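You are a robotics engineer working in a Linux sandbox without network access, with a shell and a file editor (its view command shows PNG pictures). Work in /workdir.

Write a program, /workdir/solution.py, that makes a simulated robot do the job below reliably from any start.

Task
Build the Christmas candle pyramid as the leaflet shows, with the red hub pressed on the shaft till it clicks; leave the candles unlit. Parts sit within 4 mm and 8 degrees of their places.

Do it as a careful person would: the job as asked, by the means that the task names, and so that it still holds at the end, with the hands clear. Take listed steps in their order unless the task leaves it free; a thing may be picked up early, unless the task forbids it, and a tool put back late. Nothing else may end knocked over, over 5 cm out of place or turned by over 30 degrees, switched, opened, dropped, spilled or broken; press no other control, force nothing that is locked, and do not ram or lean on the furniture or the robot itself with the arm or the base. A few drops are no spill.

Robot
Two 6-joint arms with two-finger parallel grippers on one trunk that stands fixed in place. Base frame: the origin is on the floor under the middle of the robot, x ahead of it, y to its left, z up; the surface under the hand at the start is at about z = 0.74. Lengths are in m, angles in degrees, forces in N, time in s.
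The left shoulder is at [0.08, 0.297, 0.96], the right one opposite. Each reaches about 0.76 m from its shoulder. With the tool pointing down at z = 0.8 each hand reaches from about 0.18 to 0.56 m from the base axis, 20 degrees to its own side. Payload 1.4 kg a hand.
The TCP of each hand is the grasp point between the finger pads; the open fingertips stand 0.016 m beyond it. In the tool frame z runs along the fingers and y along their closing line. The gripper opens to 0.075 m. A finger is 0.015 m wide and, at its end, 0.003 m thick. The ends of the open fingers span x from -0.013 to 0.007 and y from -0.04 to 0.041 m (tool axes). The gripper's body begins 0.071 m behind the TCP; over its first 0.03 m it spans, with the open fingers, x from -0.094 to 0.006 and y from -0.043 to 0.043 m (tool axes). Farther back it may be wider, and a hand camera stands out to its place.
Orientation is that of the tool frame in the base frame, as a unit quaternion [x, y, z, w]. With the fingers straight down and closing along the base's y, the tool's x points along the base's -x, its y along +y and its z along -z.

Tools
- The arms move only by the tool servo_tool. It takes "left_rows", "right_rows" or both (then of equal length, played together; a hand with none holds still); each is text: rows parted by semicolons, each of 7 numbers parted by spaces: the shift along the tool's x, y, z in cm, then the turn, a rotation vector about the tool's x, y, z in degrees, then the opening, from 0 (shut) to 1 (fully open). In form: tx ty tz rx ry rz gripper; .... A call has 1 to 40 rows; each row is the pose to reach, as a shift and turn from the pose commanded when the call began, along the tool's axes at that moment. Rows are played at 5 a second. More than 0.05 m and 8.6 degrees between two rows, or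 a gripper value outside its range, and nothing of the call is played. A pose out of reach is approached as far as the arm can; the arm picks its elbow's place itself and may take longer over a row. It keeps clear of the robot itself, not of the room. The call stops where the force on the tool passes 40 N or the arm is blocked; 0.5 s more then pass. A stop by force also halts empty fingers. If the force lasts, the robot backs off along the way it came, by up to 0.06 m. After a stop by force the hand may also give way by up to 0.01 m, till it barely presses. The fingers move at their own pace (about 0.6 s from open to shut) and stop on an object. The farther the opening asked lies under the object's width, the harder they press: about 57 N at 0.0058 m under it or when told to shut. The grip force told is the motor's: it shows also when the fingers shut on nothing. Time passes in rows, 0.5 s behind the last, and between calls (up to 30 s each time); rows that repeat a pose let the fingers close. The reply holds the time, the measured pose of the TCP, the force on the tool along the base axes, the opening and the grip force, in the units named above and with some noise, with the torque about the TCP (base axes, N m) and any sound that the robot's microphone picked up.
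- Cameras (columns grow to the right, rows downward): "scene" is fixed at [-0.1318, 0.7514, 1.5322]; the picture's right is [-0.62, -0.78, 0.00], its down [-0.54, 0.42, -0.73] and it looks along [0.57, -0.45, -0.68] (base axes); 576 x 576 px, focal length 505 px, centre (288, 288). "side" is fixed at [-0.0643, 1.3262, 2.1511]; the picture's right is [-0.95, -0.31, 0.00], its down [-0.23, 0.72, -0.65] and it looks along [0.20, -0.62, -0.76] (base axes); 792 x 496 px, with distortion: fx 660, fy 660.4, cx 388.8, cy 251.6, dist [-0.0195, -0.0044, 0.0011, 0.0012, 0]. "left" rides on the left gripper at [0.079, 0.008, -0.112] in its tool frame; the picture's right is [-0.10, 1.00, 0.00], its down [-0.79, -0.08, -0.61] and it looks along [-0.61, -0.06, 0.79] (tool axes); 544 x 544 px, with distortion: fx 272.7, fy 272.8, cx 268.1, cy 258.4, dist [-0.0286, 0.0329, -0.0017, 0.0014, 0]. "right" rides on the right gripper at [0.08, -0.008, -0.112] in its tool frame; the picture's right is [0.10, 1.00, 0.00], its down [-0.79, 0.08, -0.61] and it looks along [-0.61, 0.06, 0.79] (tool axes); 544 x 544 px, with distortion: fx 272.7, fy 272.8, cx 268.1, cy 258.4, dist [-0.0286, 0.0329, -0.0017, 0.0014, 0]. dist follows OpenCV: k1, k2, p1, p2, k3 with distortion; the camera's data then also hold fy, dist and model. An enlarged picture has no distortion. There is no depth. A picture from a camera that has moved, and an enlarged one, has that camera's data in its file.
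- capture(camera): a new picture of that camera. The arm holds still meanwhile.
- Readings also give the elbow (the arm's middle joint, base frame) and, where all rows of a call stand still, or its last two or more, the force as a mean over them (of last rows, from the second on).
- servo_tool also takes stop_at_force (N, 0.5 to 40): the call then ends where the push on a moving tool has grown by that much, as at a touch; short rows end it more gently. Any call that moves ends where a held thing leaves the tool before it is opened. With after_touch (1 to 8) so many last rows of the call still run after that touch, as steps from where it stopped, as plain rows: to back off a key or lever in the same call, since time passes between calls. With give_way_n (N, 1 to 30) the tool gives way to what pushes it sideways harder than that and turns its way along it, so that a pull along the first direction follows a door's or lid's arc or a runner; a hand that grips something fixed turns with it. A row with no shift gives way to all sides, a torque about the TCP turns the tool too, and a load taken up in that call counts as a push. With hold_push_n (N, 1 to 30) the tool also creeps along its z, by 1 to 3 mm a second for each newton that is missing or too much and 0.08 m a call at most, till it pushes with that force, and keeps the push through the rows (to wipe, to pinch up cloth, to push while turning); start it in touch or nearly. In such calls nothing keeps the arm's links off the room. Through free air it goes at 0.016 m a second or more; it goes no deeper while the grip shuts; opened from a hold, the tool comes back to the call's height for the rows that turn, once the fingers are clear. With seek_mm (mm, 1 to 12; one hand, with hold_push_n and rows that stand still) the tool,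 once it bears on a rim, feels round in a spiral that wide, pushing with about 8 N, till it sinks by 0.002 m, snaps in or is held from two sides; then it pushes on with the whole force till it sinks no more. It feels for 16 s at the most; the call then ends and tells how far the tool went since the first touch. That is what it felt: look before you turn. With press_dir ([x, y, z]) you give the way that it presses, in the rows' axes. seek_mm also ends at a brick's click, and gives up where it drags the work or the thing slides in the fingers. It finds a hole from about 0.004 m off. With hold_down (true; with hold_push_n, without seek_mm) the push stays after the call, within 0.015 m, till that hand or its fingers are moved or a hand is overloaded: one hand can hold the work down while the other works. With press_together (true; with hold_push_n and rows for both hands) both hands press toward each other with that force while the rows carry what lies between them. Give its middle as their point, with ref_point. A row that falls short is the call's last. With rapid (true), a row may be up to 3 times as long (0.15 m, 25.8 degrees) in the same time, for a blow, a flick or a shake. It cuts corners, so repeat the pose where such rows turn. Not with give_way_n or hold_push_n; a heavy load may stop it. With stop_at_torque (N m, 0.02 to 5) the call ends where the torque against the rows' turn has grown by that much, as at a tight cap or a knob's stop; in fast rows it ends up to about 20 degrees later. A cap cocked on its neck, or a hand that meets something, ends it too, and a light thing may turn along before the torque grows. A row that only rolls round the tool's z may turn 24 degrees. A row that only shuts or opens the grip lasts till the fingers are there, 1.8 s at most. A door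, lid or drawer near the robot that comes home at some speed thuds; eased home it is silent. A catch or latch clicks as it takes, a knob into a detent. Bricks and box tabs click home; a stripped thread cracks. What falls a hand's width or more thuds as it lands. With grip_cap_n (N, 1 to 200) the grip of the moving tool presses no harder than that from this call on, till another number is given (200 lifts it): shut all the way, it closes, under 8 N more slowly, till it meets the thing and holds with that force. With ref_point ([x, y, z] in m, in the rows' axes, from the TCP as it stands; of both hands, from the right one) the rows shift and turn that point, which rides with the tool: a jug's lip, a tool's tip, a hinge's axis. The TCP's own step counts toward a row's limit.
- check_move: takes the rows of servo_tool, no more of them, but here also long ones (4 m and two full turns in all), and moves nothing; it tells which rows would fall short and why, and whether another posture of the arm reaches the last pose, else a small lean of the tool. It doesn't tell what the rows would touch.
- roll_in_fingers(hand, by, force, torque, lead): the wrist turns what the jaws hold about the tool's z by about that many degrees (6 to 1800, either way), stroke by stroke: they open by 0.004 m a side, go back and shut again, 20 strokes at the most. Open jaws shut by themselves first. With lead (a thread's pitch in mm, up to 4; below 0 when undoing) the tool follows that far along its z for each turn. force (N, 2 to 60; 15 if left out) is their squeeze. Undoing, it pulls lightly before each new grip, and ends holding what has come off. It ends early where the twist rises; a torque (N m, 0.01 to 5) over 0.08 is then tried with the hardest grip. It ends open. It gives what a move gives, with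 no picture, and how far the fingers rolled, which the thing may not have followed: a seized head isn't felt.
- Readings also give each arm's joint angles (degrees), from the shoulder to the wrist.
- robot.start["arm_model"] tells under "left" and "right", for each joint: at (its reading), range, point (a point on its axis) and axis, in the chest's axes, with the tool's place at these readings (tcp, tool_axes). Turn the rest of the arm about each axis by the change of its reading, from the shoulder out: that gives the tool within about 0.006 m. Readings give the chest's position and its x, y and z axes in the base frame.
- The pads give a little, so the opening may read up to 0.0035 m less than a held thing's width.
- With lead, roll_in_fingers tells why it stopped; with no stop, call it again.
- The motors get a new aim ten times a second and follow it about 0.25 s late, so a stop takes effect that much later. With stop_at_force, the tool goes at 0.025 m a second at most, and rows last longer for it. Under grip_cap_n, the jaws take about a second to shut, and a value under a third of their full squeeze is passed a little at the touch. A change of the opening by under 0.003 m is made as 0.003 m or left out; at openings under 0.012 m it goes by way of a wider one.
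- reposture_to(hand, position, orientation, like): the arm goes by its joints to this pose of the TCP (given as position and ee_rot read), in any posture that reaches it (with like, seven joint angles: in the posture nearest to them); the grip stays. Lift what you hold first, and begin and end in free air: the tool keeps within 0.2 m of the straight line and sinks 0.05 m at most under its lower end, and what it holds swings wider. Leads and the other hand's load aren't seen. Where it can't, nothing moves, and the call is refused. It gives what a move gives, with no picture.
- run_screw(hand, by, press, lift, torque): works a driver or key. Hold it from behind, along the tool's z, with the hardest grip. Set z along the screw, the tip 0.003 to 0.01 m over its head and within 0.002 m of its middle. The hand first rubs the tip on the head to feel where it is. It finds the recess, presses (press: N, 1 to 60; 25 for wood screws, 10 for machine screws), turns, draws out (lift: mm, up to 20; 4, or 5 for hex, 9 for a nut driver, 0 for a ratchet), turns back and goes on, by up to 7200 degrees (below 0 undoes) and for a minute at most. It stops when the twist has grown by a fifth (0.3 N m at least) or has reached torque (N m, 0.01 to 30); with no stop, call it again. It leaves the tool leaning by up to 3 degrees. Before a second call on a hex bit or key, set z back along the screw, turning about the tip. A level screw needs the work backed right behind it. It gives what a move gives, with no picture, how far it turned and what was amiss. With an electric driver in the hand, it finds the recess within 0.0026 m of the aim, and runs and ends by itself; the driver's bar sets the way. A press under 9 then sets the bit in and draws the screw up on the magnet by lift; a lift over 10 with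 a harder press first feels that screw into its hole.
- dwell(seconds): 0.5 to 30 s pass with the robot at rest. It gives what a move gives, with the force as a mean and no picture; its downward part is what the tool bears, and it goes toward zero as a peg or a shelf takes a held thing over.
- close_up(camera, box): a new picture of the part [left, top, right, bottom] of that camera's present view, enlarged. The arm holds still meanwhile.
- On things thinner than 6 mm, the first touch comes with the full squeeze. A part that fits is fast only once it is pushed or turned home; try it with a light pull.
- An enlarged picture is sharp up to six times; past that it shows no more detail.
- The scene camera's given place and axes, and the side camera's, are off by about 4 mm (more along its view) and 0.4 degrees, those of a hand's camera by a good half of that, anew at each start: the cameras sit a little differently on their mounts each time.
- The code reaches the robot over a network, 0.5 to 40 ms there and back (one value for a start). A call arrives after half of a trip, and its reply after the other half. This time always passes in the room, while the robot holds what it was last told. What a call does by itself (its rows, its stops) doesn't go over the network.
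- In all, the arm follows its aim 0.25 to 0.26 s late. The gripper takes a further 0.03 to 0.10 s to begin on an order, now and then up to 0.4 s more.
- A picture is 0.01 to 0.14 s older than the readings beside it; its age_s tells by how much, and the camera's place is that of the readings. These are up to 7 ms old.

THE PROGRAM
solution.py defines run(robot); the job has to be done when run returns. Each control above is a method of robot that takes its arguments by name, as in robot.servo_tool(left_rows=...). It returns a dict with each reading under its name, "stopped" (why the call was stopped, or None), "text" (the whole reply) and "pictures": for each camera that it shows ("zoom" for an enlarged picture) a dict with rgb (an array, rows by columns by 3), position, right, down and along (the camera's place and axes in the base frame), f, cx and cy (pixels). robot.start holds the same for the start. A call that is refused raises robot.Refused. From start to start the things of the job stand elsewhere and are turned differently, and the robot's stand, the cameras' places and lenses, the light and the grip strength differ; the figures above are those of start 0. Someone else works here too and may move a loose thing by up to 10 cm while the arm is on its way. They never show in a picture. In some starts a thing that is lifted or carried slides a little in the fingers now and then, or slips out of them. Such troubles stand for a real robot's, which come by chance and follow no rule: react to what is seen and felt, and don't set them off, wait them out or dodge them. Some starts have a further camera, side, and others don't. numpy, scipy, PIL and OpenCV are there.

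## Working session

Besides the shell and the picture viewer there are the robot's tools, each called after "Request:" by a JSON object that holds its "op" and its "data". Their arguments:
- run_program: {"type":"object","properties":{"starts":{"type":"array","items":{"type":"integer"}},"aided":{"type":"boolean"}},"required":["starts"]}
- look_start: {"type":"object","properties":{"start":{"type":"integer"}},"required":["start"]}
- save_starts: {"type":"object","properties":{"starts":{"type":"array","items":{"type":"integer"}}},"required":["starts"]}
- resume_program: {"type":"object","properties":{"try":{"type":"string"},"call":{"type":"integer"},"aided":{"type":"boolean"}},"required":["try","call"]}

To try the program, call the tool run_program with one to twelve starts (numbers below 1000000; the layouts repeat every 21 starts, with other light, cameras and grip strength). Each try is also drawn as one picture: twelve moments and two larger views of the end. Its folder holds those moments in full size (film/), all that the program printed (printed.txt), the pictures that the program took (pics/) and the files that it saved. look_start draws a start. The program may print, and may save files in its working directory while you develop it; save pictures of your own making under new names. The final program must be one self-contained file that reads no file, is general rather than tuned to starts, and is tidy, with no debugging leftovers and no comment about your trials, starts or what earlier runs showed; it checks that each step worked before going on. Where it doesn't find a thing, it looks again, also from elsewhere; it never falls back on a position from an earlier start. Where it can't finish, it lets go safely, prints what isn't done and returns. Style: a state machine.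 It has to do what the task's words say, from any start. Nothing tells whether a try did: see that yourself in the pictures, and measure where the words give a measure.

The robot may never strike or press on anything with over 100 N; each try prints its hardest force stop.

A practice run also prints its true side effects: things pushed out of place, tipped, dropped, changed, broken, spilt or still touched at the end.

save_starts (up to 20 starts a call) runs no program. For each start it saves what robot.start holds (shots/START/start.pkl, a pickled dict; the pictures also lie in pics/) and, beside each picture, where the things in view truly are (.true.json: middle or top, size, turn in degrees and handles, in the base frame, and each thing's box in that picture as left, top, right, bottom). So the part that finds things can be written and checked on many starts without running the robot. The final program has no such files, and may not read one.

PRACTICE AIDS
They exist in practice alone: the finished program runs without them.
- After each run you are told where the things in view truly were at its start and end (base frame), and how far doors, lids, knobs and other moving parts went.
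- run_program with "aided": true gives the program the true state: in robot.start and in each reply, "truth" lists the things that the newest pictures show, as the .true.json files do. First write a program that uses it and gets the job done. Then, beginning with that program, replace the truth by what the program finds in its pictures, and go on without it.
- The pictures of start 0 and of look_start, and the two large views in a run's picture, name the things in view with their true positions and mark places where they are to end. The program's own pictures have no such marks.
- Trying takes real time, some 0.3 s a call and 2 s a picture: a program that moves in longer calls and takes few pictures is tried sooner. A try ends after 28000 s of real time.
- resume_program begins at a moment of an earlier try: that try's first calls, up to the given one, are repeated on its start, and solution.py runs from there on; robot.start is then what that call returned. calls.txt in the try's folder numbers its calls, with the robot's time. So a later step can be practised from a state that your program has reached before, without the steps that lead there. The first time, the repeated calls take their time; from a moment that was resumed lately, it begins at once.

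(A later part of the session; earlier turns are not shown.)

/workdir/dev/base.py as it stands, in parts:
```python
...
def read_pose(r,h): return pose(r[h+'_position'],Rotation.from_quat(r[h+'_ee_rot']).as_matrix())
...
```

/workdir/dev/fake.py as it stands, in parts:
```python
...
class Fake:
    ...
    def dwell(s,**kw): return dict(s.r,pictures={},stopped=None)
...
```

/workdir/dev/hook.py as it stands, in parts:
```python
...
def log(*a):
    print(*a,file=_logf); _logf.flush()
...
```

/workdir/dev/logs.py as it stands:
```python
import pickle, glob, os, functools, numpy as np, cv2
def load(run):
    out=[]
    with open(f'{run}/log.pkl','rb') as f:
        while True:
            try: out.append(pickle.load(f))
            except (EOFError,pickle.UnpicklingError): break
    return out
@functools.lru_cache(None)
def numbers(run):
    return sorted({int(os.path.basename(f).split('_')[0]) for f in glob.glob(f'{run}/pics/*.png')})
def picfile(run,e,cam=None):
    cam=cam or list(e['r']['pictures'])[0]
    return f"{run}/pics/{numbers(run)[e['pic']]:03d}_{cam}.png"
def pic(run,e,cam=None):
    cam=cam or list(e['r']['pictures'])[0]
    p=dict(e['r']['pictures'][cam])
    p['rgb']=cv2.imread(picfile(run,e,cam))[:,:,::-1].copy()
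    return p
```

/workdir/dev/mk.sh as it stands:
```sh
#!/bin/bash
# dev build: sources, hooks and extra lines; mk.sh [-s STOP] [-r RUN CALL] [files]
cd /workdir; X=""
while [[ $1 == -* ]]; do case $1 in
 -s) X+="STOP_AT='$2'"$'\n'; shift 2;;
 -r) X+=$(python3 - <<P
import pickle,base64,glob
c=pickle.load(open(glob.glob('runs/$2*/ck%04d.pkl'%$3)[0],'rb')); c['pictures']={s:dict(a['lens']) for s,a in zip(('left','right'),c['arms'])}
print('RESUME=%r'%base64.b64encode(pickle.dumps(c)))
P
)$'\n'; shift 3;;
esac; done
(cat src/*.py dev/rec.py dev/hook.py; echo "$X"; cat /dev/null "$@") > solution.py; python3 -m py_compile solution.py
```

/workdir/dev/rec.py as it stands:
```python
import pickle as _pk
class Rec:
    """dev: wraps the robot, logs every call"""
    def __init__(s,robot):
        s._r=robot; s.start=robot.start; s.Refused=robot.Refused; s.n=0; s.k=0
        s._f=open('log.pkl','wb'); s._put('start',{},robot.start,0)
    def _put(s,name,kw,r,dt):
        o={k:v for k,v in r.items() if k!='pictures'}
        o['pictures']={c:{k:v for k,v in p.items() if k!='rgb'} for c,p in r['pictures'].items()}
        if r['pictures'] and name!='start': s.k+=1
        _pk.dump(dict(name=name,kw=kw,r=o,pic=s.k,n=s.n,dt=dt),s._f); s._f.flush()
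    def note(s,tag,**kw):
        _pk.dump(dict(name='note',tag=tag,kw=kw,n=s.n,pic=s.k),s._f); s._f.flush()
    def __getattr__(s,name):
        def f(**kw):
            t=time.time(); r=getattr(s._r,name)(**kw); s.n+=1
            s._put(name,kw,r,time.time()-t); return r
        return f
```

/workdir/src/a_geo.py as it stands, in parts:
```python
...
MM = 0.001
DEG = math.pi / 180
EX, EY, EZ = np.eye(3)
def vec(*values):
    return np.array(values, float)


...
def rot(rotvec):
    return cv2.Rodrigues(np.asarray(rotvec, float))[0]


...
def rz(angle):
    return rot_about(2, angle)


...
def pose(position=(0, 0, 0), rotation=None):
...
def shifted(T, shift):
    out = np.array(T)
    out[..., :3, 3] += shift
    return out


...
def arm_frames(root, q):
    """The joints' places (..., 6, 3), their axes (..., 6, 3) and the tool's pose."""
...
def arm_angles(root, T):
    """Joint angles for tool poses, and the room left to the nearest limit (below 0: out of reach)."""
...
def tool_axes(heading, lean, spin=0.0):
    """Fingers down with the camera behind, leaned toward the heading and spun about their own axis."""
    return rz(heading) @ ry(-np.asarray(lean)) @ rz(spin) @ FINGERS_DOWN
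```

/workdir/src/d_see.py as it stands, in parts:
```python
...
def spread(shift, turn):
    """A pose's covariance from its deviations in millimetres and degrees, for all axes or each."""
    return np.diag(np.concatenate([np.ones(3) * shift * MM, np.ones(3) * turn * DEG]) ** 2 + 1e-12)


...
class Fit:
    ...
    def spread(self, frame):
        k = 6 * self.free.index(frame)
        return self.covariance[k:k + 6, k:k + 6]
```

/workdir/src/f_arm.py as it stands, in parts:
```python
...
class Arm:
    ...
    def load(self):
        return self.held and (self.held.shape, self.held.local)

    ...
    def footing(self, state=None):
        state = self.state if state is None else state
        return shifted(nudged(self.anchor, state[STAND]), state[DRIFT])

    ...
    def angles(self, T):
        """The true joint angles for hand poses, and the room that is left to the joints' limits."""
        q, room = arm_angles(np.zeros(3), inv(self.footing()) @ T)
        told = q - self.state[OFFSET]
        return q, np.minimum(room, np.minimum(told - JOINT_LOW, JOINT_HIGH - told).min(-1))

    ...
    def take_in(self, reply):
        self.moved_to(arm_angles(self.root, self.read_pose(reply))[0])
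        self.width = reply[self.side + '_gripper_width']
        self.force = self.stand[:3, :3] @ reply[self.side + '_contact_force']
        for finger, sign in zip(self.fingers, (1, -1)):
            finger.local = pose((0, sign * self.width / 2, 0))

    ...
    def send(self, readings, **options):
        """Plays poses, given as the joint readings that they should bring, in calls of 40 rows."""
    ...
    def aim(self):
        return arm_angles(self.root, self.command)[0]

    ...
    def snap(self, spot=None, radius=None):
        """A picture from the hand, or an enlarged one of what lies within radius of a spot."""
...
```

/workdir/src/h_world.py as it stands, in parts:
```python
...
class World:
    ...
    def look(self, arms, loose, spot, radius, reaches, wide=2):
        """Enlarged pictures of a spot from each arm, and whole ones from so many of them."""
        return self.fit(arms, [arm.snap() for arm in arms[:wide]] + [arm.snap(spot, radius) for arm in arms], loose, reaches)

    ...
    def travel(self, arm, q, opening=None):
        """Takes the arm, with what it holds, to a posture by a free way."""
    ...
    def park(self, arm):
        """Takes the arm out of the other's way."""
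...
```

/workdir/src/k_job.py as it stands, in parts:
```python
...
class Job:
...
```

Request:
{"op": "resume_program", "data": {"try": "020_start6", "call": 43}}

```text
start 6: the program ran to its end; ended at 104 s after 72 calls; force stops 0; side effects: pyramid turntable is still touched; picture: runs/021_start6/film.png
truly, at the start (base frame, m): eight-sided pyramid base middle [0.57, 0.16, 0.758], turned -90.0 degrees; white turntable middle [0.615, -0.159, 0.84], turned -90.0 degrees; wooden snowman middle [0.338, 0.232, 0.769], turned -125.0 degrees; wooden fir tree middle [0.369, 0.319, 0.782], turned -43.0 degrees; wooden fir tree middle [0.386, -0.074, 0.782], turned 1.0 degrees; turned pillar middle [0.482, 0.022, 0.819], turned -90.0 degrees; turned pillar middle [0.482, -0.024, 0.819], turned -90.0 degrees; turned pillar middle [0.482, -0.07, 0.819], turned -90.0 degrees; turned pillar middle [0.482, -0.116, 0.819], turned -90.0 degrees; top cross middle [0.615, -0.032, 0.761], turned -90.0 degrees; fan paddle middle [0.482, 0.48, 0.771], turned -90.0 degrees; fan paddle middle [0.322, 0.446, 0.745], turned -35.0 degrees; fan paddle middle [0.482, 0.33, 0.771], turned -90.0 degrees; fan paddle middle [0.635, 0.496, 0.762], turned 65.0 degrees; fan paddle middle [0.618, 0.405, 0.771], turned -90.0 degrees; fan paddle middle [0.461, 0.397, 0.77], turned -93.0 degrees
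truly, at the end (base frame, m): eight-sided pyramid base middle [0.57, 0.16, 0.758], turned -90.0 degrees; white turntable middle [0.57, 0.159, 0.857], turned -91.0 degrees; wooden snowman middle [0.338, 0.232, 0.769], turned -125.0 degrees; wooden fir tree middle [0.369, 0.319, 0.782], turned -43.0 degrees; wooden fir tree middle [0.386, -0.074, 0.782], turned 1.0 degrees; turned pillar middle [0.482, 0.022, 0.819], turned -90.0 degrees; turned pillar middle [0.482, -0.024, 0.819], turned -90.0 degrees; turned pillar middle [0.482, -0.07, 0.819], turned -90.0 degrees; turned pillar middle [0.482, -0.116, 0.819], turned -90.0 degrees; top cross middle [0.615, -0.032, 0.761], turned -90.0 degrees; fan paddle middle [0.482, 0.48, 0.771], turned -90.0 degrees; fan paddle middle [0.322, 0.446, 0.745], turned -35.0 degrees; fan paddle middle [0.482, 0.33, 0.771], turned -90.0 degrees; fan paddle middle [0.635, 0.496, 0.762], turned 65.0 degrees; fan paddle middle [0.618, 0.405, 0.771], turned -90.0 degrees; fan paddle middle [0.461, 0.397, 0.77], turned -93.0 degrees
seated 0 troubles 1 calls 115
```

```bash
cd /workdir && cut -c1-170 runs/021_start6/dev.txt; ls runs/021_start6 | head -50 | tr '\n' ' '
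```

```text
== choose call 43
== plan call 43
   route turntable 10.6 [('right', 60, array([ 2.,  1., 98.]))] turn 0 0.3s
== take call 43
     look 1 tray 0.66/161 | r   1.8  -0.2  -0.1   0.1   0.2  -0.2 m4
       turntable 0.88/416   0.3   0.4   0.1   0.0   0.7  -0.2 | sd   1.1   0.5   0.6   0.2   0.2   0.9
     look 2 tray 0.72/154 | r   0.3  -0.3   0.4   0.0   0.0  -0.1 m1
       turntable 0.84/387   0.2  -0.2   0.2   0.1   0.0  -0.0 | sd   0.8   0.3   0.4   0.1   0.2   0.7
   grasp miss [-2.06 -1.85 -0.98]
     look 3 tray 0.72/158 | r   0.1  -0.5   0.0  -0.0   0.1  -0.0 m1
       turntable 0.83/383  -0.1   0.0   0.1   0.0   0.0  -0.0 | sd   0.6   0.3   0.3   0.1   0.1   0.6
   grasp miss [-0.66  0.22 -1.73]
   width 7.0 8.0
     look 4 tray 0.63/104 | r  -0.3  -0.3  -0.9  -0.1   0.2  -0.1 m2
       turntable 0.91/312  -0.4   0.2  -0.9  -0.1   0.2   0.2 | sd   0.1   0.1   0.4   0.6   0.2   0.4
== plan call 57
   route turntable 10.1 [] turn 0 0.0s
== put call 57
   put right lean 60 [-0.09  0.04  6.  ] 10.1
   eyes 2 [array([ 0.62,  0.54, -0.57]), array([ 0.21, -0.79, -0.58])] 0.27451380494265915
     look 5 tray 0.84/771 | r   9.6  -1.0  -3.5  -0.3  -0.2  -0.6 m79 | l  -0.7  -0.3   0.5   0.1  -0.0   0.0 m2
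       turntable 0.78/680  -0.3  -0.1   2.1  -0.0  -0.1  -0.1 | sd   0.2   0.2   0.5   0.7   0.2   0.4
       base      0.85/561   0.1   0.1  -0.0   0.0  -0.0   0.0 | sd   0.2   0.3   0.1   0.0   0.0   0.1
     look 6 tray 0.82/482 | r   1.7  -0.7   1.0   0.1  -0.1  -0.2 m6 | l  -0.1   0.1   0.1   0.0  -0.0   0.0 m0
       turntable 0.96/525   0.4  -0.1  -1.7   0.1   0.0   0.0 | sd   0.1   0.2   0.3   0.5   0.2   0.3
       base      0.87/366  -0.1   0.4  -0.0   0.0   0.0  -0.2 | sd   0.2   0.3   0.1   0.0   0.0   0.1
   hover [ 1.66  3.07 -1.3 ] [ 0.14 -0.12 -0.  ] short [0.2  1.28 3.36]
     look 7 tray 0.82/485 | r   1.5  -0.4  -0.1   0.0  -0.0  -0.1 m9 | l  -0.1  -0.0   0.0   0.0  -0.0   0.0 m0
       turntable 0.94/525   0.0  -0.0  -0.1   0.0  -0.0   0.0 | sd   0.1   0.2   0.3   0.5   0.2   0.3
       base      0.89/390  -0.0  -0.1  -0.0   0.0  -0.0  -0.0 | sd   0.2   0.3   0.1   0.0   0.0   0.1
   hover [ 1.08  1.07 -0.14] [ 0.2  -0.38 -0.  ] short [1.32 1.68 5.  ]
     look 8 tray 0.82/488 | r   0.7  -0.2  -0.9  -0.0   0.0  -0.0 m6 | l  -0.0  -0.1   0.1   0.0  -0.0   0.0 m1
       turntable 0.95/526   0.1   0.0  -0.0   0.0   0.0   0.0 | sd   0.1   0.2   0.3   0.4   0.2   0.3
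       base      0.88/393  -0.0  -0.1   0.0   0.0  -0.0   0.0 | sd   0.2   0.2   0.1   0.0   0.0   0.1
   hover [ 1.15  0.43 -0.21] [ 0.6  -0.37 -0.  ] short [1.7  1.32 5.88]
     look 9 tray 0.82/485 | r   2.1  -1.4  -0.0   0.0  -0.0  -0.2 m11 | l  -0.1  -0.0  -0.0   0.0  -0.0   0.0 m0
       turntable 0.94/526   0.0  -0.0  -0.2   0.0   0.1   0.0 | sd   0.1   0.2   0.3   0.4   0.2   0.3
       base      0.87/376  -0.0  -0.1  -0.0   0.0  -0.0  -0.0 | sd   0.2   0.2   0.1   0.0   0.0   0.1
   hover [ 0.09  1.93 -1.09] [ 0.74 -0.87 -0.  ] short [0.75 2.45 7.12]
     look 10 tray 0.83/491 | r   0.4  -0.1   0.1   0.0   0.0  -0.0 m1 | l   0.0  -0.0   0.0   0.0   0.0   0.0 m0
       turntable 0.95/527   0.0   0.0  -0.2   0.0   0.0   0.0 | sd   0.1   0.2   0.3   0.4   0.2   0.3
       base      0.88/342   0.0   0.1  -0.0   0.0  -0.0  -0.0 | sd   0.2   0.2   0.1   0.0   0.0   0.1
   hover [ 2.81  0.23 -3.98] [ 0.68 -0.72 -0.  ] short [2.55 1.57 5.94]
     look 11 tray 0.81/491 | r   0.0   0.0  -0.3   0.0   0.0  -0.0 m1 | l   0.0  -0.0   0.0   0.0   0.0   0.0 m0
       turntable 0.94/526   0.0   0.0  -0.0   0.0   0.0   0.0 | sd   0.1   0.2   0.3   0.4   0.2   0.3
       base      0.90/360   0.0  -0.0   0.0   0.0  -0.0  -0.0 | sd   0.2   0.2   0.0   0.0   0.0   0.1
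   hover [ 2.16  1.82 -2.05] [ 0.72 -0.68 -0.  ] short [2.87 2.85 6.89]
     look 12 tray 0.82/496 | r   0.8  -0.1   0.5   0.1  -0.0  -0.1 m3 | l  -0.0  -0.0  -0.0   0.0   0.0   0.0 m0
       turntable 0.95/527  -0.0  -0.0  -0.0   0.0   0.0  -0.0 | sd   0.1   0.2   0.3   0.4   0.2   0.3
       base      0.90/325  -0.1  -0.0  -0.0   0.0  -0.0   0.1 | sd   0.2   0.2   0.0   0.0   0.0   0.1
   hover [-0.5   2.61 -4.08] [ 0.95 -0.59 -0.  ] short [1.73 3.92 5.91]
     look 13 tray 0.81/488 | r   0.2  -0.2  -0.4  -0.0   0.0  -0.0 m1 | l   0.1  -0.0  -0.0   0.0  -0.0   0.0 m0
       turntable 0.95/525   0.0   0.0   0.0   0.0  -0.0   0.0 | sd   0.1   0.2   0.3   0.4   0.2   0.3
       base      0.91/394   0.0  -0.0   0.0   0.0   0.0   0.0 | sd   0.2   0.2   0.0   0.0   0.0   0.1
   hover [ 1.03 -0.3  -0.17] [ 0.59 -0.62 -0.  ] short [1.87 2.43 8.45]
     look 14 tray 0.82/494 | r   0.8  -0.4   0.3   0.0  -0.0  -0.1 m4 | l  -0.1   0.0  -0.0  -0.0   0.0   0.0 m0
       turntable 0.94/524  -0.0  -0.0  -0.0   0.0  -0.0   0.0 | sd   0.1   0.2   0.3   0.4   0.2   0.3
       base      0.89/318  -0.1   0.1   0.0   0.0  -0.0  -0.0 | sd   0.2   0.2   0.0   0.0   0.0   0.1
   hover [ 0.82  1.24 -4.87] [ 0.75 -0.78 -0.  ] short [2.21 2.6  6.2 ]
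     look 15 tray 0.82/489 | r   0.5  -0.3  -0.5   0.0   0.0  -0.1 m4 | l  -0.1  -0.0  -0.0   0.0   0.0   0.0 m0
       turntable 0.94/524  -0.0   0.0   0.2  -0.0  -0.0   0.0 | sd   0.1   0.2   0.3   0.4   0.2   0.3
       base      0.87/398   0.0  -0.1   0.0   0.0  -0.0   0.0 | sd   0.2   0.2   0.0   0.0   0.0   0.1
   hover [ 0.48  0.9  -0.15] [ 0.89 -0.87 -0.  ] short [1.59 2.45 8.7 ]
     look 16 tray 0.81/489 | r  -0.4   0.7  -0.3  -0.1   0.0   0.1 m0 | l   0.0   0.0  -0.0   0.0   0.0  -0.0 m0
       turntable 0.95/524   0.0   0.1   0.0  -0.0  -0.0   0.0 | sd   0.1   0.2   0.3   0.4   0.2   0.3
       base      0.86/419   0.1  -0.0   0.0   0.0  -0.0   0.0 | sd   0.2   0.3   0.0   0.0   0.0   0.1
   entered [-0.04  0.12  0.74] [ 0.71 -0.73 -0.  ] short [0.35 2.46 1.06] [ 5.79  5.8  -0.86]
     look 17 tray 0.82/489 | r   0.3  -0.3  -0.6  -0.0   0.0  -0.1 m2 | l   0.0  -0.0   0.0   0.0  -0.0   0.0 m0
       turntable 0.95/525   0.0  -0.1  -0.2   0.0   0.1  -0.0 | sd   0.1   0.2   0.3   0.4   0.2   0.3
       base      0.88/383  -0.1   0.0   0.0   0.0  -0.0  -0.0 | sd   0.2   0.2   0.0   0.0   0.0   0.1
   hover [ 1.44  1.16 -0.63] [ 0.83 -0.62 -0.  ] short [2.59 2.53 8.74]
     look 18 tray 0.81/488 | r   0.4  -0.2   0.1   0.0  -0.0  -0.0 m1 | l   0.0   0.0  -0.0   0.0   0.0   0.0 m0
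       turntable 0.94/526  -0.0  -0.0  -0.1   0.0   0.0   0.0 | sd   0.1   0.2   0.3   0.4   0.2   0.3
       base      0.87/380  -0.0   0.0  -0.0   0.0  -0.0  -0.0 | sd   0.2   0.2   0.0   0.0   0.0   0.1
   hover [ 1.78  1.78 -0.98] [ 0.84 -1.01 -0.  ] short [ 2.83  3.18 10.17]
!! trouble Blocked('it does not go in') 
== recover call 115
calls.txt ck0043.pkl dev.txt end.pkl film film.png log.pkl look001.jpg look002.jpg look003.jpg look004.jpg look005.jpg look006.jpg look007.jpg look008.jpg look009.jpg look010.jpg look011.jpg look012.jpg look013.jpg look014.jpg look015.jpg look016.jpg look017.jpg look018.jpg pics printed.txt solution.py 
```

```bash
cd /workdir && cat > dev/cq.py <<'E'
from base import *
import glob
def series(runs,side):
    root=vec(.06,.3 if side=='left' else -.3,.96); out=[]; cmd=None
    for run in runs:
        for e in load(glob.glob(f'/workdir/runs/{run}*')[0]):
            if e['name']=='start' and cmd is None: cmd=read_pose(e['r'],side)
            if e['name']=='servo_tool' and side+'_rows' in e['kw']:
                rows=np.array([[float(v) for v in r.split()] for r in e['kw'][side+'_rows'].split(';')])
                P=np.array([cmd@pose(r[:3]/100,rot(r[3:6]*DEG)) for r in rows]); R=read_pose(e['r'],side)
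                q=arm_angles(root,np.concatenate([[cmd],P]))[0]; cmd=R if e['r']['stopped'] else P[-1]
                out.append(dict(n=e['n'],q=q,read=arm_angles(root,R)[0],P=P,R=R,f=e['r'][side+'_contact_force'],t=e['r']['time_s'],ja=e['r'][side+'_joint angles']))
    return out
if __name__=='__main__':
    last=None
    for d in series(sys.argv[3:],sys.argv[1]):
        if d['n']>=int(sys.argv[2]):
            print('%3d %2d'%(d['n'],len(d['q'])-1),'read',d['read']/DEG,'laststep',(d['q'][-1]-d['q'][max(-3,-len(d['q']))])/DEG,'read-cmd',(d['read']-d['q'][-1])/DEG,(d['R']-d['P'][-1])[:3,3]*1000)
E
cd dev && python3 cq.py right 20 020_start6 021_start6 | cut -c1-200
```

```text
 27 15 read [ 47.02  17.76 -12.74 -22.65  -8.72 -27.68] laststep [ 7.45  4.59 -4.12 -1.75 -1.4  -4.87] read-cmd [-0.08  0.06 -0.73  0.78  0.38  0.16] [-0.78 -0.22  2.77]
 29  6 read [ 26.56  11.29   4.81 -21.75  -1.54   0.5 ] laststep [-6.83 -2.18  5.65  0.72  2.6   9.58] read-cmd [-0.05  0.13 -0.13 -0.48 -0.24 -0.41] [ 2.63  0.59 -0.28]
 32 15 read [ 49.26  35.29 -27.86 -13.1   -0.88  88.91] laststep [ 3.    3.27 -4.42  1.13  0.09 11.82] read-cmd [ 0.13 -0.38  0.36 -0.33 -0.23 -0.67] [-0.55 -0.07  1.35]
 35 20 read [ 51.4   43.07 -23.48 -38.32 -33.16 -48.44] laststep [  0.24   0.77   0.46  -2.59  -3.32 -13.81] read-cmd [-0.13 -0.31  0.19  0.34  0.67  0.12] [-1.68 -1.01  0.57]
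 38 12 read [ 16.9   22.72 -22.53 -16.17   0.02 -26.87] laststep [-8.32 -3.57  0.25  3.77  7.72  5.58] read-cmd [ 0.19 -0.63  1.49 -1.45 -0.33 -0.41] [ 0.65  0.82 -2.3 ]
 41  7 read [ 32.91  30.66 -21.9  -13.61   0.33   2.13] laststep [ 4.57  2.25  0.49  0.33 -0.01  8.3 ] read-cmd [ 0.18 -0.58  0.39 -0.05  0.01 -0.46] [-2.02  0.6   2.11]
 44 14 read [  5.01  39.47   7.49 -97.9   29.71  21.87] laststep [ 1.98  7.23 -3.89 -4.01 -1.77 -1.51] read-cmd [-0.33  0.16 -0.47  0.73  0.59  0.44] [ 0.23 -1.82 -0.03]
 47  4 read [  6.73  43.74   2.74 -97.19  28.36  20.76] laststep [ 0.82  1.93 -2.2   0.34 -0.75 -0.5 ] read-cmd [-0.09  0.   -0.01  0.12  0.47  0.14] [-0.56  0.18  0.07]
 48  5 read [  7.55  45.8    0.68 -97.57  27.45  20.11] laststep [ 0.56  1.97 -2.29  0.15 -0.46 -0.35] read-cmd [ 0.08 -0.29  0.69 -0.46  0.14 -0.04] [-2.04  0.92 -0.26]
 51  7 read [  7.44  46.13  -0.39 -96.51  27.5   20.25] laststep [ 0.58  1.7  -1.99  0.1  -0.31 -0.24] read-cmd [0.09 0.03 0.05 0.12 0.03 0.02] [-0.96  0.86 -0.94]
 54  2 read [  7.38  46.22  -0.55 -96.43  27.54  20.28] laststep [0. 0. 0. 0. 0. 0.] read-cmd [ 0.04  0.13 -0.11  0.21  0.07  0.06] [-0.46  0.46 -1.04]
 55  6 read [  7.38  43.34  -1.79 -92.31  27.55  20.29] laststep [-0.02 -0.89 -0.52  1.41  0.02  0.02] read-cmd [ 0.07  0.16  0.54 -0.32 -0.19 -0.22] [-2.06  0.05 -4.35]
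 58 19 read [ 41.41  68.24 -49.24 -74.52  -2.03   1.53] laststep [ -0.02  15.11 -19.26   4.16   0.02   0.01] read-cmd [ 0.18 -0.36  0.44  0.08 -0.54 -0.49] [-1.53  0.    0.68]
 64  7 read [ 41.83  65.66 -41.91 -79.17  -2.32   1.09] laststep [ 0.    0.5   0.86 -1.36 -0.01 -0.01] read-cmd [-0.1  -0.21 -0.07  0.24 -0.2  -0.35] [ 0.92 -1.19  2.18]
 68 10 read [ 41.94  66.55 -43.75 -78.01  -2.27   0.9 ] laststep [ 0.    0.3   1.1  -1.35 -0.01 -0.  ] read-cmd [-0.12 -0.38  0.43  0.09  0.04 -0.43] [-0.17 -1.55  0.96]
 72 10 read [ 42.09  66.81 -44.5  -77.45  -2.41   1.23] laststep [ 0.    0.29  1.13 -1.36 -0.01 -0.  ] read-cmd [-0.01 -0.25  0.42  0.04 -0.18 -0.12] [-0.53 -1.25 -0.3 ]
 76 10 read [ 41.86  67.19 -45.64 -76.36  -2.11   1.08] laststep [ 0.    0.28  1.15 -1.37 -0.01 -0.  ] read-cmd [-0.2   0.33 -0.74  1.08  0.02 -0.32] [ 0.44 -2.31 -1.65]
 80 10 read [ 42.16  66.6  -45.   -76.45  -2.43   1.08] laststep [ 0.    0.28  1.15 -1.37 -0.01 -0.  ] read-cmd [ 0.02 -0.02 -0.39  1.15 -0.26 -0.31] [-1.34 -1.57 -0.37]
 84 10 read [ 41.99  66.42 -44.25 -77.18  -2.36   1.14] laststep [ 0.    0.28  1.15 -1.37 -0.01 -0.  ] read-cmd [-0.01 -0.49  0.76  0.34 -0.38 -0.37] [-1.51 -2.69 -0.91]
 88 10 read [ 41.87  66.78 -45.31 -76.4   -2.4    1.4 ] laststep [ 0.    0.27  1.17 -1.38 -0.01 -0.  ] read-cmd [-0.17 -0.49  0.57  0.65 -0.26 -0.06] [-0.55 -4.12 -0.42]
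 92 10 read [ 42.11  67.12 -45.14 -77.11  -2.54   0.99] laststep [ 0.    0.27  1.16 -1.38 -0.01 -0.  ] read-cmd [-0.04 -0.19  0.61  0.08 -0.29 -0.37] [-0.84 -2.23 -2.5 ]
 96 10 read [ 41.99  66.82 -45.69 -76.    -2.35   1.08] laststep [ 0.    0.27  1.17 -1.39 -0.01 -0.  ] read-cmd [-0.11 -0.2  -0.07  1.05 -0.09 -0.26] [-0.97 -2.75 -0.31]
100 10 read [ 42.03  67.54 -46.35 -75.89  -2.46   1.04] laststep [ 0.    0.27  1.15 -1.39 -0.01 -0.  ] read-cmd [-0.1   0.42 -0.83  1.35 -0.22 -0.32] [-0.32 -2.48 -2.85]
104  1 read [ 41.97  67.49 -45.94 -76.49  -2.5    1.07] laststep [-0.   -0.14  0.96 -1.37 -0.52 -0.25] read-cmd [-0.17  0.5  -1.38  2.12  0.26 -0.05] [-0.84 -2.44 -2.08]
108 10 read [ 42.1   66.73 -44.57 -77.23  -2.58   1.14] laststep [ 0.    0.27  1.15 -1.39 -0.01 -0.  ] read-cmd [-0.04 -0.36  1.06 -0.14 -0.24 -0.21] [-1.36 -2.65 -3.12]
112 10 read [ 41.98  66.94 -45.35 -76.31  -2.31   1.03] laststep [ 0.    0.27  1.17 -1.39 -0.01 -0.  ] read-cmd [-0.13 -0.07  0.41  0.7  -0.1  -0.36] [-1.53 -3.46 -4.28]
```

```bash
cd /workdir/dev && sed -i "s/t=e\['r'\]\['time_s'\],/t=e['r']['time_s'],m=e['r'][side+'_wrist_torque'],/" cq.py && cat > cq2.py <<'E'
from cq import *
side='right'; root=vec(.06,-.3,.96)
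S=series(['020_start6','021_start6'],side); X=[];Y=[]
for d in S:
    pts,ax,T=arm_frames(root,d['read'])
    tau=(ax*np.cross(T[:3,3]-pts,d['f'])).sum(1)+ax@d['m']
    X.append((d['read']-d['q'][-1])/DEG); Y.append(tau)
    if d['n']>40: print(d['n'],X[-1],tau,np.array(d['f']),d['ja'])
X=np.array(X);Y=np.array(Y)
for j in range(6):
    A=np.c_[X[:,j]*DEG,np.ones(len(X))]; c=np.linalg.lstsq(A,Y[:,j],rcond=None)[0]; print(j,c,np.corrcoef(X[:,j],Y[:,j])[0,1])
E
python3 cq2.py
```

```text
41 [ 0.18 -0.58  0.39 -0.05  0.01 -0.46] [-0.04  0.25  0.86  0.71  0.03 -0.03] [-2.7 -1.8 -0.9] [32.9, 30.6, 0.0, 68.2, 76.2, 89.7, -2.1]
44 [-0.33  0.16 -0.47  0.73  0.59  0.44] [-0.31  0.21  1.43  0.86  0.13 -0.11] [-5.2 -1.7  0.8] [5.0, 39.5, 0.0, 97.4, -7.9, 60.2, -21.8]
47 [-0.09  0.   -0.01  0.12  0.47  0.14] [ 0.04 -0.07  1.45  0.92  0.29 -0.1 ] [-6.3 -1.5  1.6] [6.7, 43.8, 0.0, 92.6, -7.0, 61.6, -20.8]
48 [ 0.08 -0.29  0.69 -0.46  0.14 -0.04] [ 0.14  0.46  1.38  0.81  0.2  -0.11] [-4.6 -0.9  0.3] [7.5, 45.8, 0.0, 90.6, -7.5, 62.5, -20.1]
51 [0.09 0.03 0.05 0.12 0.03 0.02] [ 0.06 -0.15  1.09  0.71  0.26 -0.11] [-5.1 -1.2  1.5] [7.5, 46.1, 0.0, 89.7, -6.6, 62.6, -20.3]
54 [ 0.04  0.13 -0.11  0.21  0.07  0.06] [ 0.62 -0.1   1.02  0.63  0.39 -0.12] [-4.9 -0.1  1.2] [7.4, 46.2, 0.0, 89.5, -6.6, 62.5, -20.3]
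55 [ 0.07  0.16  0.54 -0.32 -0.19 -0.22] [-0.32  0.86  0.49  0.15 -0.15  0.05] [ 0.4 -0.5 -1.7] [7.4, 43.3, 0.0, 88.3, -2.3, 62.5, -20.3]
58 [ 0.18 -0.36  0.44  0.08 -0.54 -0.49] [0.38 1.34 2.41 2.04 0.02 0.  ] [-9.4 -7.4 -0.4] [41.4, 68.4, 0.0, 40.4, 15.8, 92.0, -1.5]
64 [-0.1  -0.21 -0.07  0.24 -0.2  -0.35] [-0.6  -2.47 -1.97 -0.96 -0.16  0.04] [2.9 1.4 3.5] [41.8, 65.6, 0.0, 48.3, 10.7, 92.3, -1.1]
68 [-0.12 -0.38  0.43  0.09  0.04 -0.43] [-0.56 -0.64 -0.62 -0.36 -0.13  0.03] [1.8 0.5 0.8] [41.9, 66.5, 0.0, 46.4, 11.8, 92.3, -1.0]
72 [-0.01 -0.25  0.42  0.04 -0.18 -0.12] [-0.44  0.04 -0.94 -0.96 -0.07  0.02] [ 5.6  4.1 -1.1] [42.1, 66.8, 0.0, 45.5, 12.6, 92.5, -1.2]
76 [-0.2   0.33 -0.74  1.08  0.02 -0.32] [ 0.09  0.94  1.77  1.46 -0.04  0.01] [-6.4 -5.4 -0.1] [41.9, 67.2, 0.0, 44.2, 13.8, 92.1, -1.1]
80 [ 0.02 -0.02 -0.39  1.15 -0.26 -0.31] [-0.18 -0.46 -0.21  0.   -0.01 -0.02] [ 0.  -0.4  0.9] [42.1, 66.5, 0.0, 45.2, 13.4, 92.3, -1.1]
84 [-0.01 -0.49  0.76  0.34 -0.38 -0.37] [ 0.04 -0.31 -1.06 -0.93  0.04 -0.07] [ 4.6  4.2 -0.4] [42.0, 66.4, 0.0, 45.8, 12.8, 92.4, -1.2]
88 [-0.17 -0.49  0.57  0.65 -0.26 -0.06] [ 0.17 -0.83 -0.47 -0.13  0.04 -0.05] [-0.3  0.1  1.4] [41.9, 66.9, 0.0, 44.4, 13.9, 92.4, -1.4]
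92 [-0.04 -0.19  0.61  0.08 -0.29 -0.37] [-0.36 -0.44 -1.23 -1.06 -0.07  0.01] [ 5.6  4.3 -0.3] [42.1, 67.1, 0.0, 44.9, 12.9, 92.5, -1.0]
96 [-0.11 -0.2  -0.07  1.05 -0.09 -0.26] [ 0.05 -0.55 -0.42 -0.2   0.   -0.03] [0.4 0.5 0.8] [42.0, 66.8, 0.0, 44.4, 14.0, 92.3, -1.1]
100 [-0.1   0.42 -0.83  1.35 -0.22 -0.32] [-0.31  0.77  0.39  0.12 -0.08  0.03] [ 0.9  0.2 -1.2] [42.0, 67.5, 0.0, 43.8, 14.0, 92.5, -1.1]
104 [-0.17  0.5  -1.38  2.12  0.26 -0.05] [ 0.41 -0.28 -1.3  -1.22  0.17 -0.  ] [ 5.8  5.8 -0.8] [42.0, 67.4, 0.0, 44.2, 13.4, 92.5, -1.0]
108 [-0.04 -0.36  1.06 -0.14 -0.24 -0.21] [-0.42 -0.23 -1.38 -1.31 -0.07  0.01] [ 6.9  5.3 -1. ] [42.1, 66.8, 0.0, 45.3, 12.9, 92.5, -1.2]
112 [-0.13 -0.07  0.41  0.7  -0.1  -0.36] [ 0.12 -0.93 -1.65 -1.31  0.04 -0.01] [5.6 5.2 0.3] [42.0, 66.9, 0.0, 44.8, 13.6, 92.3, -1.0]
0 [13.53 -0.1 ] 0.10168155012940153
1 [26.79  0.08] 0.1642836584639813
2 [-33.67   0.23] -0.2557411867293121
3 [7.56 0.01] 0.08577819042468413
4 [12.88  0.04] 0.4435944619775529
5 [ 3.22 -0.02] 0.1446123375052222
```

```bash
cd /workdir/dev && for f in expB expC expF; do echo "# $f"; cut -c1-220 $f.py; done; ls ../runs | tr '\n' ' '
```

```text
# expB
def proj0(p,X):
    X=np.asarray(X)-p['position']; z=X@p['along']
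    return p['f']*(X@p['right'])/z+p['cx'], p['f']*(X@p['down'])/z+p['cy'], z
def run(robot):
    robot=Rec(robot)
    L=SArm(robot,'left'); R=SArm(robot,'right')
    for a,sg in ((L,1),(R,-1)):
        a.go(pose((0.25,0.3*sg,1.0),tool_axes(0,0)))
        a.go(pose((0.17,0.47*sg,1.03),tool_axes(sg*0.9,0)))
    p=robot.capture(camera='scene')['pictures']['scene']
    T=robot.start['truth']
    c=[t for t in T if 'base' in t['name']][0]['centre']
    pts=[np.add(c,(x,y,0.02)) for x in (-.14,-.02,.08) for y in (-.31,-.19,-.06,.06,.19,.32)]
    pts+=[np.add(c,(.045,-.32,0.13)),np.add(c,(-.088,-.2,.09))]
    pts+=[t['centre'] for t in T if 'wooden' in t['name'] or t['tilt']>3]
    for X in pts:
        u,v,z=proj0(p,X); h=max(48,int(0.085*p['f']/z))
        u=min(max(u,h),576-h); v=min(max(v,h),576-h)
        robot.close_up(camera='scene', box=[int(u-h),int(v-h),int(u+h),int(v+h)])
# expC
def run(robot):
    robot=Rec(robot)
    L=SArm(robot,'left'); R=SArm(robot,'right')
    R.go(pose((0.26,-0.42,1.0),tool_axes(0,0)))
    L.go(pose((0.33,0.22,1.02),tool_axes(0,0)))
    sc=robot.start['pictures']['scene']
    P=vec(0.40,0.17,1.0); d=unit(np.array(sc['position'])-P)
    for name,ax in (('y',EY),('-y',-EY),('x',EX),('-x',-EX),('z',EZ)):
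        R0=rot_between(ax,d); best=None
        for a in np.arange(0,360,5)*DEG:
            T=pose(P,rot(d*a)@R0); q,room=arm_angles(L.root,T)
            if room>0.05 and T[2,2]<0.8:
                c=norm(q[3:]-vec(-.3,0,0))
                low=min(apply(T,(0.08,0,-.112))[2],apply(T,(-.05,0,-.2))[2])
                if low>0.93 and (best is None or c<best[0]): best=(c,T,q)
        if best is None: print('none',name); continue
        L.jgo(best[1]); print(name,best[2]/DEG)
        for op in (1,0.2):
            L.open=op; L.go(L.cmd,hold=3); robot.note('view',name=name,op=op)
            zoom(robot,'scene',sc,apply(L.cmd,(-.015,0,-.085)),0.14)
            zoom(robot,'scene',sc,apply(L.cmd,(-.015,0,-.035)),0.07)
            robot.capture(camera='left')
        L.open=1
        L.jgo(pose((0.33,0.22,1.02),tool_axes(0,0)))
# expF
def run(robot):
    robot=Rec(robot); w=truth_world(robot); L,R=w.arms; T=robot.start['truth']
    cr=[t for t in T if 'cross' in t['name']][0]
    Kp=pose(rotation=rz((cr['yaw']+90)*DEG)); Kp[:3,3]=vec(*cr['centre'][:2],.749)-apply(Kp,(.045,-.192,0))
    def see(a,c,dirs,r,d=.17):
        for tw in dirs:
            try: w.travel(a,w.vantage(a,c,d,vec(*tw)))
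            except Blocked as e: log('no',e); continue
            w.look(a,{},[(c,r)] if r<.069 else [(c-EZ*.035,.045),(c+EZ*.035,.045)],(6,3,1.5))
    see(R,vec(-.088,-.276,.07),[(1,0,-.2),(.6,.6,-.3)],.07,.2)
    see(R,vec(-.162,-.199,.04),[(1,.3,-.3)],.045)
    see(R,vec(-.075,-.343,.02),[(1,-.2,-.4),(0,0,-1)],.04)
    see(R,vec(.045,-.319,.02),[(1,-.4,-.4)],.065,.2)
    see(R,vec(.045,-.319,.165),[(1,0,-.2)],.03)
    w.park(R)
    for t in T:
        c=apply(inv(Kp),t['centre'])
        if 'tree' in t['name'] or 'snow' in t['name']:
            if t['tilt']: see(L,c,[(0,0,-1),(.6,0,-1)],.042)
            else: see(L,c,[(.3,-1,-.4),(.4,1,-.4)] if 'snow' in t['name'] else [(.3,-1,-.3)],.042)
    for t in [t for t in T if 'paddle' in t['name'] and t['tilt']][:2]:
        see(L,apply(inv(Kp),t['centre']),[(0,0,-1),(.7,-.7,-.6),(.7,.7,-.6)],.065)
003_start5 004_start9 005_start9 006_start15 006_start37 007_start19 008_start18 008_start9 009_start13 009_start17 009_start37 009_start6 010_start20 010_start6 011_start6 012_start6 013_start19 014_start19 015_start6 016_start6 017_start0 017_start1 017_start10 017_start11 017_start13 017_start15 017_start16 017_start19 017_start20 017_start7 018_start10 018_start20 019_start10 019_start20 020_start0 020_start6 021_start6 
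```

```bash
cd /workdir && cat > dev/expG.py <<'E'
def exper(job):
    w=job.world; arm=w.arms[1]; rng=np.random.default_rng(1); w.park(w.arms[0])
    def show(tag,q):
        e=(arm_frames(arm.root,arm.reading)[2]-arm_frames(arm.root,q)[2])[:3,3]; e=e@rz(q[0])*1000
        log('%-8s'%tag,(arm.reading-q)/DEG,e,arm.force@rz(q[0])); return e
    for spot,lean in (((0,0,.13),60),((-.07,-.03,.16),25)):
        b=math.atan2(*(vec(*spot)-arm.footing()[:3,3])[1::-1])
        T=pose(spot,tool_axes(b,lean*DEG)); w.travel(arm,arm.angles(T)[0]); q0=arm.aim(); T0=arm_frames(arm.root,q0)[2]
        log('posture',q0/DEG); at=lambda s:arm_angles(arm.root,shifted(T0,s))[0]
        for k in range(3): arm.send([q0]); show('still',q0)
        for k in list(range(1,11))+list(range(9,-1,-1)):
            q=at(EZ*k*1.5*MM); arm.send([q]); show('z%+.1f'%(k*1.5),q)
        for name,amps in (('dith8',[.9,-.75,.6,-.48,.36,-.26,.16,-.08]),('dith8x2',np.repeat([.9,-.75,.6,-.48,.36,-.26,.16,-.08],2))):
            E=[]
            for k in range(7):
                q=at(rng.normal(0,3*MM,3)); arm.send([q+a*DEG*vec(.5,1,-1,1,1,1) for a in amps]+[q]); E.append(show(name,q))
            log('  mean',np.mean(E,0),'sd',np.std(E,0))
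        for name,n,h in (('down1',12,12),('down3',4,12),('down6',4,24)):
            E=[]
            for k in range(7):
                s=rng.normal(0,3*MM,3); up=at(s+EZ*h*MM); up[[0,4,5]]-=vec(.5,.8,.8)*DEG; q=at(s)
                arm.send([up,up,up]+[up+(q-up)*(i+1)/n for i in range(n)]); E.append(show(name,q))
            log('  mean',np.mean(E,0),'sd',np.std(E,0))
Job.choose=lambda self:exper(self)
E
dev/mk.sh -r 020_start6 43 dev/expG.py && echo ok
```

```text
ok
```

Request:
{"op": "resume_program", "data": {"try": "020_start6", "call": 43}}

```text
start 6: the program ran to its end; ended at 282 s after 118 calls; force stops 0; side effects: none; picture: runs/022_start6/film.png
truly, at the start (base frame, m): eight-sided pyramid base middle [0.57, 0.16, 0.758], turned -90.0 degrees; white turntable middle [0.615, -0.159, 0.84], turned -90.0 degrees; wooden snowman middle [0.338, 0.232, 0.769], turned -125.0 degrees; wooden fir tree middle [0.369, 0.319, 0.782], turned -43.0 degrees; wooden fir tree middle [0.386, -0.074, 0.782], turned 1.0 degrees; turned pillar middle [0.482, 0.022, 0.819], turned -90.0 degrees; turned pillar middle [0.482, -0.024, 0.819], turned -90.0 degrees; turned pillar middle [0.482, -0.07, 0.819], turned -90.0 degrees; turned pillar middle [0.482, -0.116, 0.819], turned -90.0 degrees; top cross middle [0.615, -0.032, 0.761], turned -90.0 degrees; fan paddle middle [0.482, 0.48, 0.771], turned -90.0 degrees; fan paddle middle [0.322, 0.446, 0.745], turned -35.0 degrees; fan paddle middle [0.482, 0.33, 0.771], turned -90.0 degrees; fan paddle middle [0.635, 0.496, 0.762], turned 65.0 degrees; fan paddle middle [0.618, 0.405, 0.771], turned -90.0 degrees; fan paddle middle [0.461, 0.397, 0.77], turned -93.0 degrees
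truly, at the end (base frame, m): eight-sided pyramid base middle [0.57, 0.16, 0.758], turned -90.0 degrees; white turntable middle [0.615, -0.159, 0.84], turned -90.0 degrees; wooden snowman middle [0.338, 0.232, 0.769], turned -125.0 degrees; wooden fir tree middle [0.369, 0.319, 0.782], turned -43.0 degrees; wooden fir tree middle [0.386, -0.074, 0.782], turned 1.0 degrees; turned pillar middle [0.482, 0.022, 0.819], turned -90.0 degrees; turned pillar middle [0.482, -0.024, 0.819], turned -90.0 degrees; turned pillar middle [0.482, -0.07, 0.819], turned -90.0 degrees; turned pillar middle [0.482, -0.116, 0.819], turned -90.0 degrees; top cross middle [0.615, -0.032, 0.761], turned -90.0 degrees; fan paddle middle [0.482, 0.48, 0.771], turned -90.0 degrees; fan paddle middle [0.322, 0.446, 0.745], turned -35.0 degrees; fan paddle middle [0.482, 0.33, 0.771], turned -90.0 degrees; fan paddle middle [0.635, 0.496, 0.762], turned 65.0 degrees; fan paddle middle [0.618, 0.405, 0.771], turned -90.0 degrees; fan paddle middle [0.461, 0.397, 0.77], turned -93.0 degrees
seated 0 troubles 0 calls 161
```

```bash
cd /workdir && cut -c1-110 runs/022_start6/dev.txt | awk 'NR<=58 || /mean|posture/'
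```

```text
== <lambda> call 43
posture [ 40.86  69.96 -52.52 -73.03  -0.29   3.14]
still    [-0.04 -0.65  1.26 -1.25 -0.08 -0.11] [ 0.69 -0.65  2.1 ] [-2.24  0.75  1.52]
still    [-0.05 -0.68  1.33 -1.29 -0.07 -0.1 ] [ 0.62 -0.72  2.1 ] [-2.44  0.37  0.33]
still    [-0.01 -0.66  1.3  -1.28 -0.1  -0.12] [ 0.67 -0.37  2.  ] [-3.58 -0.5   0.14]
z+1.5    [-0.   -0.39  0.92 -1.08 -0.08 -0.15] [ 0.86 -0.14  1.  ] [ 5.32  0.85 -0.06]
z+3.0    [-0.1  -0.34  0.86 -1.09 -0.05 -0.19] [ 1.01 -1.19  0.9 ] [-5.64  0.48  0.16]
z+4.5    [-0.08 -0.2   1.   -1.07 -0.06 -0.13] [ 0.29 -1.1  -1.8 ] [-6.68  0.18 -0.23]
z+6.0    [-0.06 -0.25  1.14 -1.26 -0.11 -0.12] [ 0.5  -1.02 -1.7 ] [-2.6   0.36 -1.57]
z+7.5    [-0.06 -0.26  0.96 -1.36 -0.12 -0.19] [ 1.41 -0.88  0.1 ] [-6.76  1.02 -1.03]
z+9.0    [ 0.02 -0.05  0.81 -1.16 -0.09 -0.22] [ 0.98  0.15 -1.9 ] [ 1.79 -0.35 -0.72]
z+10.5   [-0.01 -0.27  1.5  -1.6  -0.16 -0.15] [ 0.46 -0.45 -3.1 ] [-0.54  0.17 -2.49]
z+12.0   [-0.03 -0.1   0.68 -1.15 -0.11 -0.23] [ 1.46 -0.52 -0.4 ] [-3.87  0.26 -1.46]
z+13.5   [ 0.01 -0.23  1.27 -1.68 -0.13 -0.14] [ 1.43 -0.1  -1.6 ] [ 5.98  1.47 -0.47]
z+15.0   [ 0.04 -0.22  1.44 -1.59 -0.2  -0.18] [ 0.63  0.06 -3.3 ] [-6.87  0.59 -1.33]
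z+13.5   [-0.04 -0.56  1.83 -0.94 -0.22 -0.24] [-2.06 -0.92 -4.1 ] [10.08  0.73 -0.71]
z+12.0   [ 0.02 -0.71  1.93 -1.06 -0.13 -0.17] [-1.84 -0.05 -2.8 ] [-2.21 -0.74  0.03]
z+10.5   [-0.02 -0.34  0.51 -0.12 -0.19 -0.22] [-0.73 -0.61  0.6 ] [-9.83  0.64  1.11]
z+9.0    [-0.01  0.21 -0.81  0.73 -0.01 -0.2 ] [ 0.01 -0.06  1.3 ] [4.55 0.08 1.05]
z+7.5    [-0.04 -0.08 -0.3   0.51  0.01 -0.19] [-0.47 -0.31  1.6 ] [ 6.15 -0.36  1.53]
z+6.0    [-0.06  0.16 -0.87  0.84  0.03 -0.17] [-0.03 -0.56  2.  ] [-8.02  0.29  1.39]
z+4.5    [ 0.    0.14 -0.94  1.06 -0.09 -0.18] [-0.42 -0.09  2.1 ] [1.97 1.22 0.58]
z+3.0    [ 0.07  0.14 -1.01  1.13 -0.14 -0.21] [-0.39  0.55  2.4 ] [ 0.53 -0.31  0.59]
z+1.5    [ 0.05  0.02 -0.08  0.58 -0.03 -0.18] [-1.53  0.61 -1.4 ] [ 5.67  0.02 -0.16]
z+0.0    [ 0.09  0.06 -0.39  0.74 -0.15 -0.28] [-1.05  0.86 -0.  ] [ 8.61 -0.52 -1.19]
dith8    [ 0.01 -0.11  0.23 -0.13 -0.05 -0.16] [-0.15  0.12  0.  ] [ 8.43  0.93 -1.09]
dith8    [-0.01 -0.15  0.28 -0.35 -0.14 -0.2 ] [ 0.38 -0.41  0.76] [-9.81 -0.63  0.01]
dith8    [-0.09 -0.54  1.04 -0.63  0.07  0.05] [-0.6  -0.92  0.6 ] [-0.46  0.39 -0.4 ]
dith8    [ 0.07 -0.18  0.79 -0.36  0.   -0.17] [-1.18  0.98 -2.64] [11.85 -0.26 -1.33]
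dith8    [ 0.09 -0.11  0.86 -0.37 -0.08 -0.15] [-1.63  0.94 -3.96] [ 9.71 -0.03 -0.71]
dith8    [-0.04 -0.46  0.83 -0.48 -0.04 -0.11] [-0.47 -0.47  0.67] [-3.89 -0.24 -0.36]
dith8    [-0.    0.17 -0.53 -0.14 -0.13 -0.  ] [ 1.88 -0.41  2.37] [-2.38  1.52  0.52]
  mean [-0.25 -0.02 -0.31] sd [1.06 0.68 2.03]
dith8x2  [-0.1   0.14 -0.12  0.07  0.08 -0.11] [-0.05 -0.92 -0.92] [-3.94 -0.57 -0.76]
dith8x2  [-0.05  0.27 -0.19  0.19  0.   -0.05] [-0.38 -0.56 -2.38] [-1.45 -0.61 -0.68]
dith8x2  [-0.04  0.14  0.15 -0.05  0.09 -0.11] [-0.61 -0.11 -2.66] [ 2.06 -0.2  -0.92]
dith8x2  [-0.11 -0.05  0.22 -0.15 -0.04 -0.04] [-0.18 -1.43 -0.57] [ 4.19 -0.12 -0.45]
dith8x2  [-0.1  -0.37  0.89 -0.3  -0.08  0.04] [-1.14 -1.5  -1.29] [-8.46 -0.71 -0.11]
dith8x2  [-0.12  0.15  0.35 -0.16  0.19 -0.08] [-1.01 -0.85 -3.91] [ 5.14  0.36 -0.76]
dith8x2  [-0.08 -0.34  1.15 -0.41  0.11  0.04] [-2.11 -0.64 -3.25] [ 8.25  0.48 -0.89]
  mean [-0.78 -0.86 -2.14] sd [0.66 0.45 1.16]
down1    [-0.13 -0.33  0.91 -0.21 -0.36 -0.36] [-1.91 -2.32 -2.21] [ 7.12 -0.4  -0.48]
down1    [-0.11 -0.18  0.43  0.23 -0.3  -0.3 ] [-1.84 -1.91 -1.79] [-3.58  0.28 -1.06]
down1    [ 0.1  -0.35  1.19 -0.24 -0.39 -0.34] [-2.48  0.41 -3.97] [ 9.49 -0.75 -0.6 ]
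down1    [-0.04 -0.34  0.44 -0.15 -0.08 -0.5 ] [-0.43 -0.34  1.2 ] [-11.12   0.1    1.62]
down1    [-0.1  -0.01 -0.03  0.31 -0.13 -0.34] [-0.83 -1.3  -0.65] [-8.97 -1.34 -0.2 ]
down1    [-0.08  0.02  0.39 -0.04 -0.4  -0.39] [-1.27 -1.8  -2.96] [ 6.13  0.3  -1.37]
down1    [-0.1  -0.4   1.13 -0.33 -0.16 -0.49] [-2.09 -1.31 -2.66] [ 1.41 -0.81 -0.01]
  mean [-1.55 -1.22 -1.86] sd [0.68 0.88 1.57]
down3    [-0.07 -0.5   0.31  0.24  0.18 -0.36] [-0.9  -0.07  2.8 ] [ 1.03 -0.21  1.79]
down3    [-0.13 -0.26  0.36  0.27  0.13 -0.21] [-1.54 -1.07 -0.46] [-10.63   0.03   0.92]
down3    [-0.12 -0.08 -0.28  0.37 -0.2  -0.35] [-0.12 -1.78  1.89] [-7.48 -0.42  0.08]
down3    [-0.07  0.23 -0.93  0.6  -0.13 -0.32] [ 0.83 -0.99  2.34] [-11.58  -0.57   0.93]
down3    [-0.13 -0.14 -0.38  0.79 -0.1  -0.33] [-0.91 -1.6   2.04] [5.04 0.35 2.34]
down3    [-0.21 -0.02  0.27 -0.04  0.16 -0.38] [-0.74 -1.74 -1.63] [-4.08  0.31 -1.46]
down3    [-0.16 -0.15  0.17  0.14 -0.16 -0.39] [-0.75 -2.05  0.08] [-8.33  0.2  -0.51]
  mean [-0.59 -1.33  1.01] sd [0.7  0.63 1.55]
down6    [ 0.02 -1.02  1.27 -0.07 -0.28 -0.21] [-2.09 -0.42  2.82] [2.76 0.29 1.87]
  mean [-0.87 -1.49  1.61] sd [1.01 0.94 0.79]
posture [ 43.04  71.62 -76.   -16.     0.21   3.28]
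  mean [-0.07  0.02  0.35] sd [1.24 0.61 1.91]
  mean [-0.95 -0.13 -1.69] sd [1.19 0.41 0.96]
  mean [-1.06 -0.84 -0.51] sd [1.45 0.41 1.62]
  mean [-0.31 -0.47  0.43] sd [1.13 1.03 2.07]
  mean [-0.81 -1.95  0.47] sd [1.09 0.32 1.75]
```

```bash
cd /workdir && cat > dev/expG.py <<'E'
def exper(job):
    w=job.world; arm=w.arms[1]; rng=np.random.default_rng(1); w.park(w.arms[0])
    def show(tag,q):
        e=(arm_frames(arm.root,arm.reading)[2]-arm_frames(arm.root,q)[2])[:3,3]; e=e@rz(q[0])*1000
        log('%-8s'%tag,(arm.reading-q)/DEG,e,arm.force@rz(q[0])); return e
    spot=(-.04,-.04,.06)
    b=math.atan2(*(vec(*spot)-arm.footing()[:3,3])[1::-1])
    T=pose(spot,tool_axes(b,45*DEG)); w.travel(arm,arm.angles(T)[0],0.0); q0=arm.aim(); T0=arm_frames(arm.root,q0)[2]
    log('posture',q0/DEG); at=lambda s:arm_angles(arm.root,shifted(T0,s))[0]
    for k in range(4): arm.take_in(job.robot.dwell(seconds=0.5)); show('dwell',q0)
    for k in range(3): arm.snap(); show('snap',q0)
    for k in range(6):
        arm.send([q0]); show('still',q0); arm.snap(); show(' snap',q0)
    for j in (3,4,0):
        for k in list(range(1,7))+list(range(5,-1,-1)):
            q=q0+np.eye(6)[j]*k*(.25 if j else .08)*DEG; arm.send([q]); show('j%d %d'%(j,k),q0)
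    for d in list(range(20,80,5))+[60,45,30,15]:
        q=at(-EZ*d*MM); arm.send([(arm.aim()+q)/2,q,q,q]); show('press%d'%d,q)
        if d%15==0:
            arm.strain=1; h=arm.hand.T; w.look([arm],{job.base:spread((.1,.1,.01),(.01,.01,.1))},job.base.middle,.1,(8,4,2)); log('  read z %.1f true z %.1f'%(arm_frames(arm.root,arm.reading)[2][2,3]*1000,arm.hand.T[2,3]*1000))
Job.choose=lambda self:exper(self)
E
dev/mk.sh -r 020_start6 43 dev/expG.py && echo ok
```

```text
ok
```

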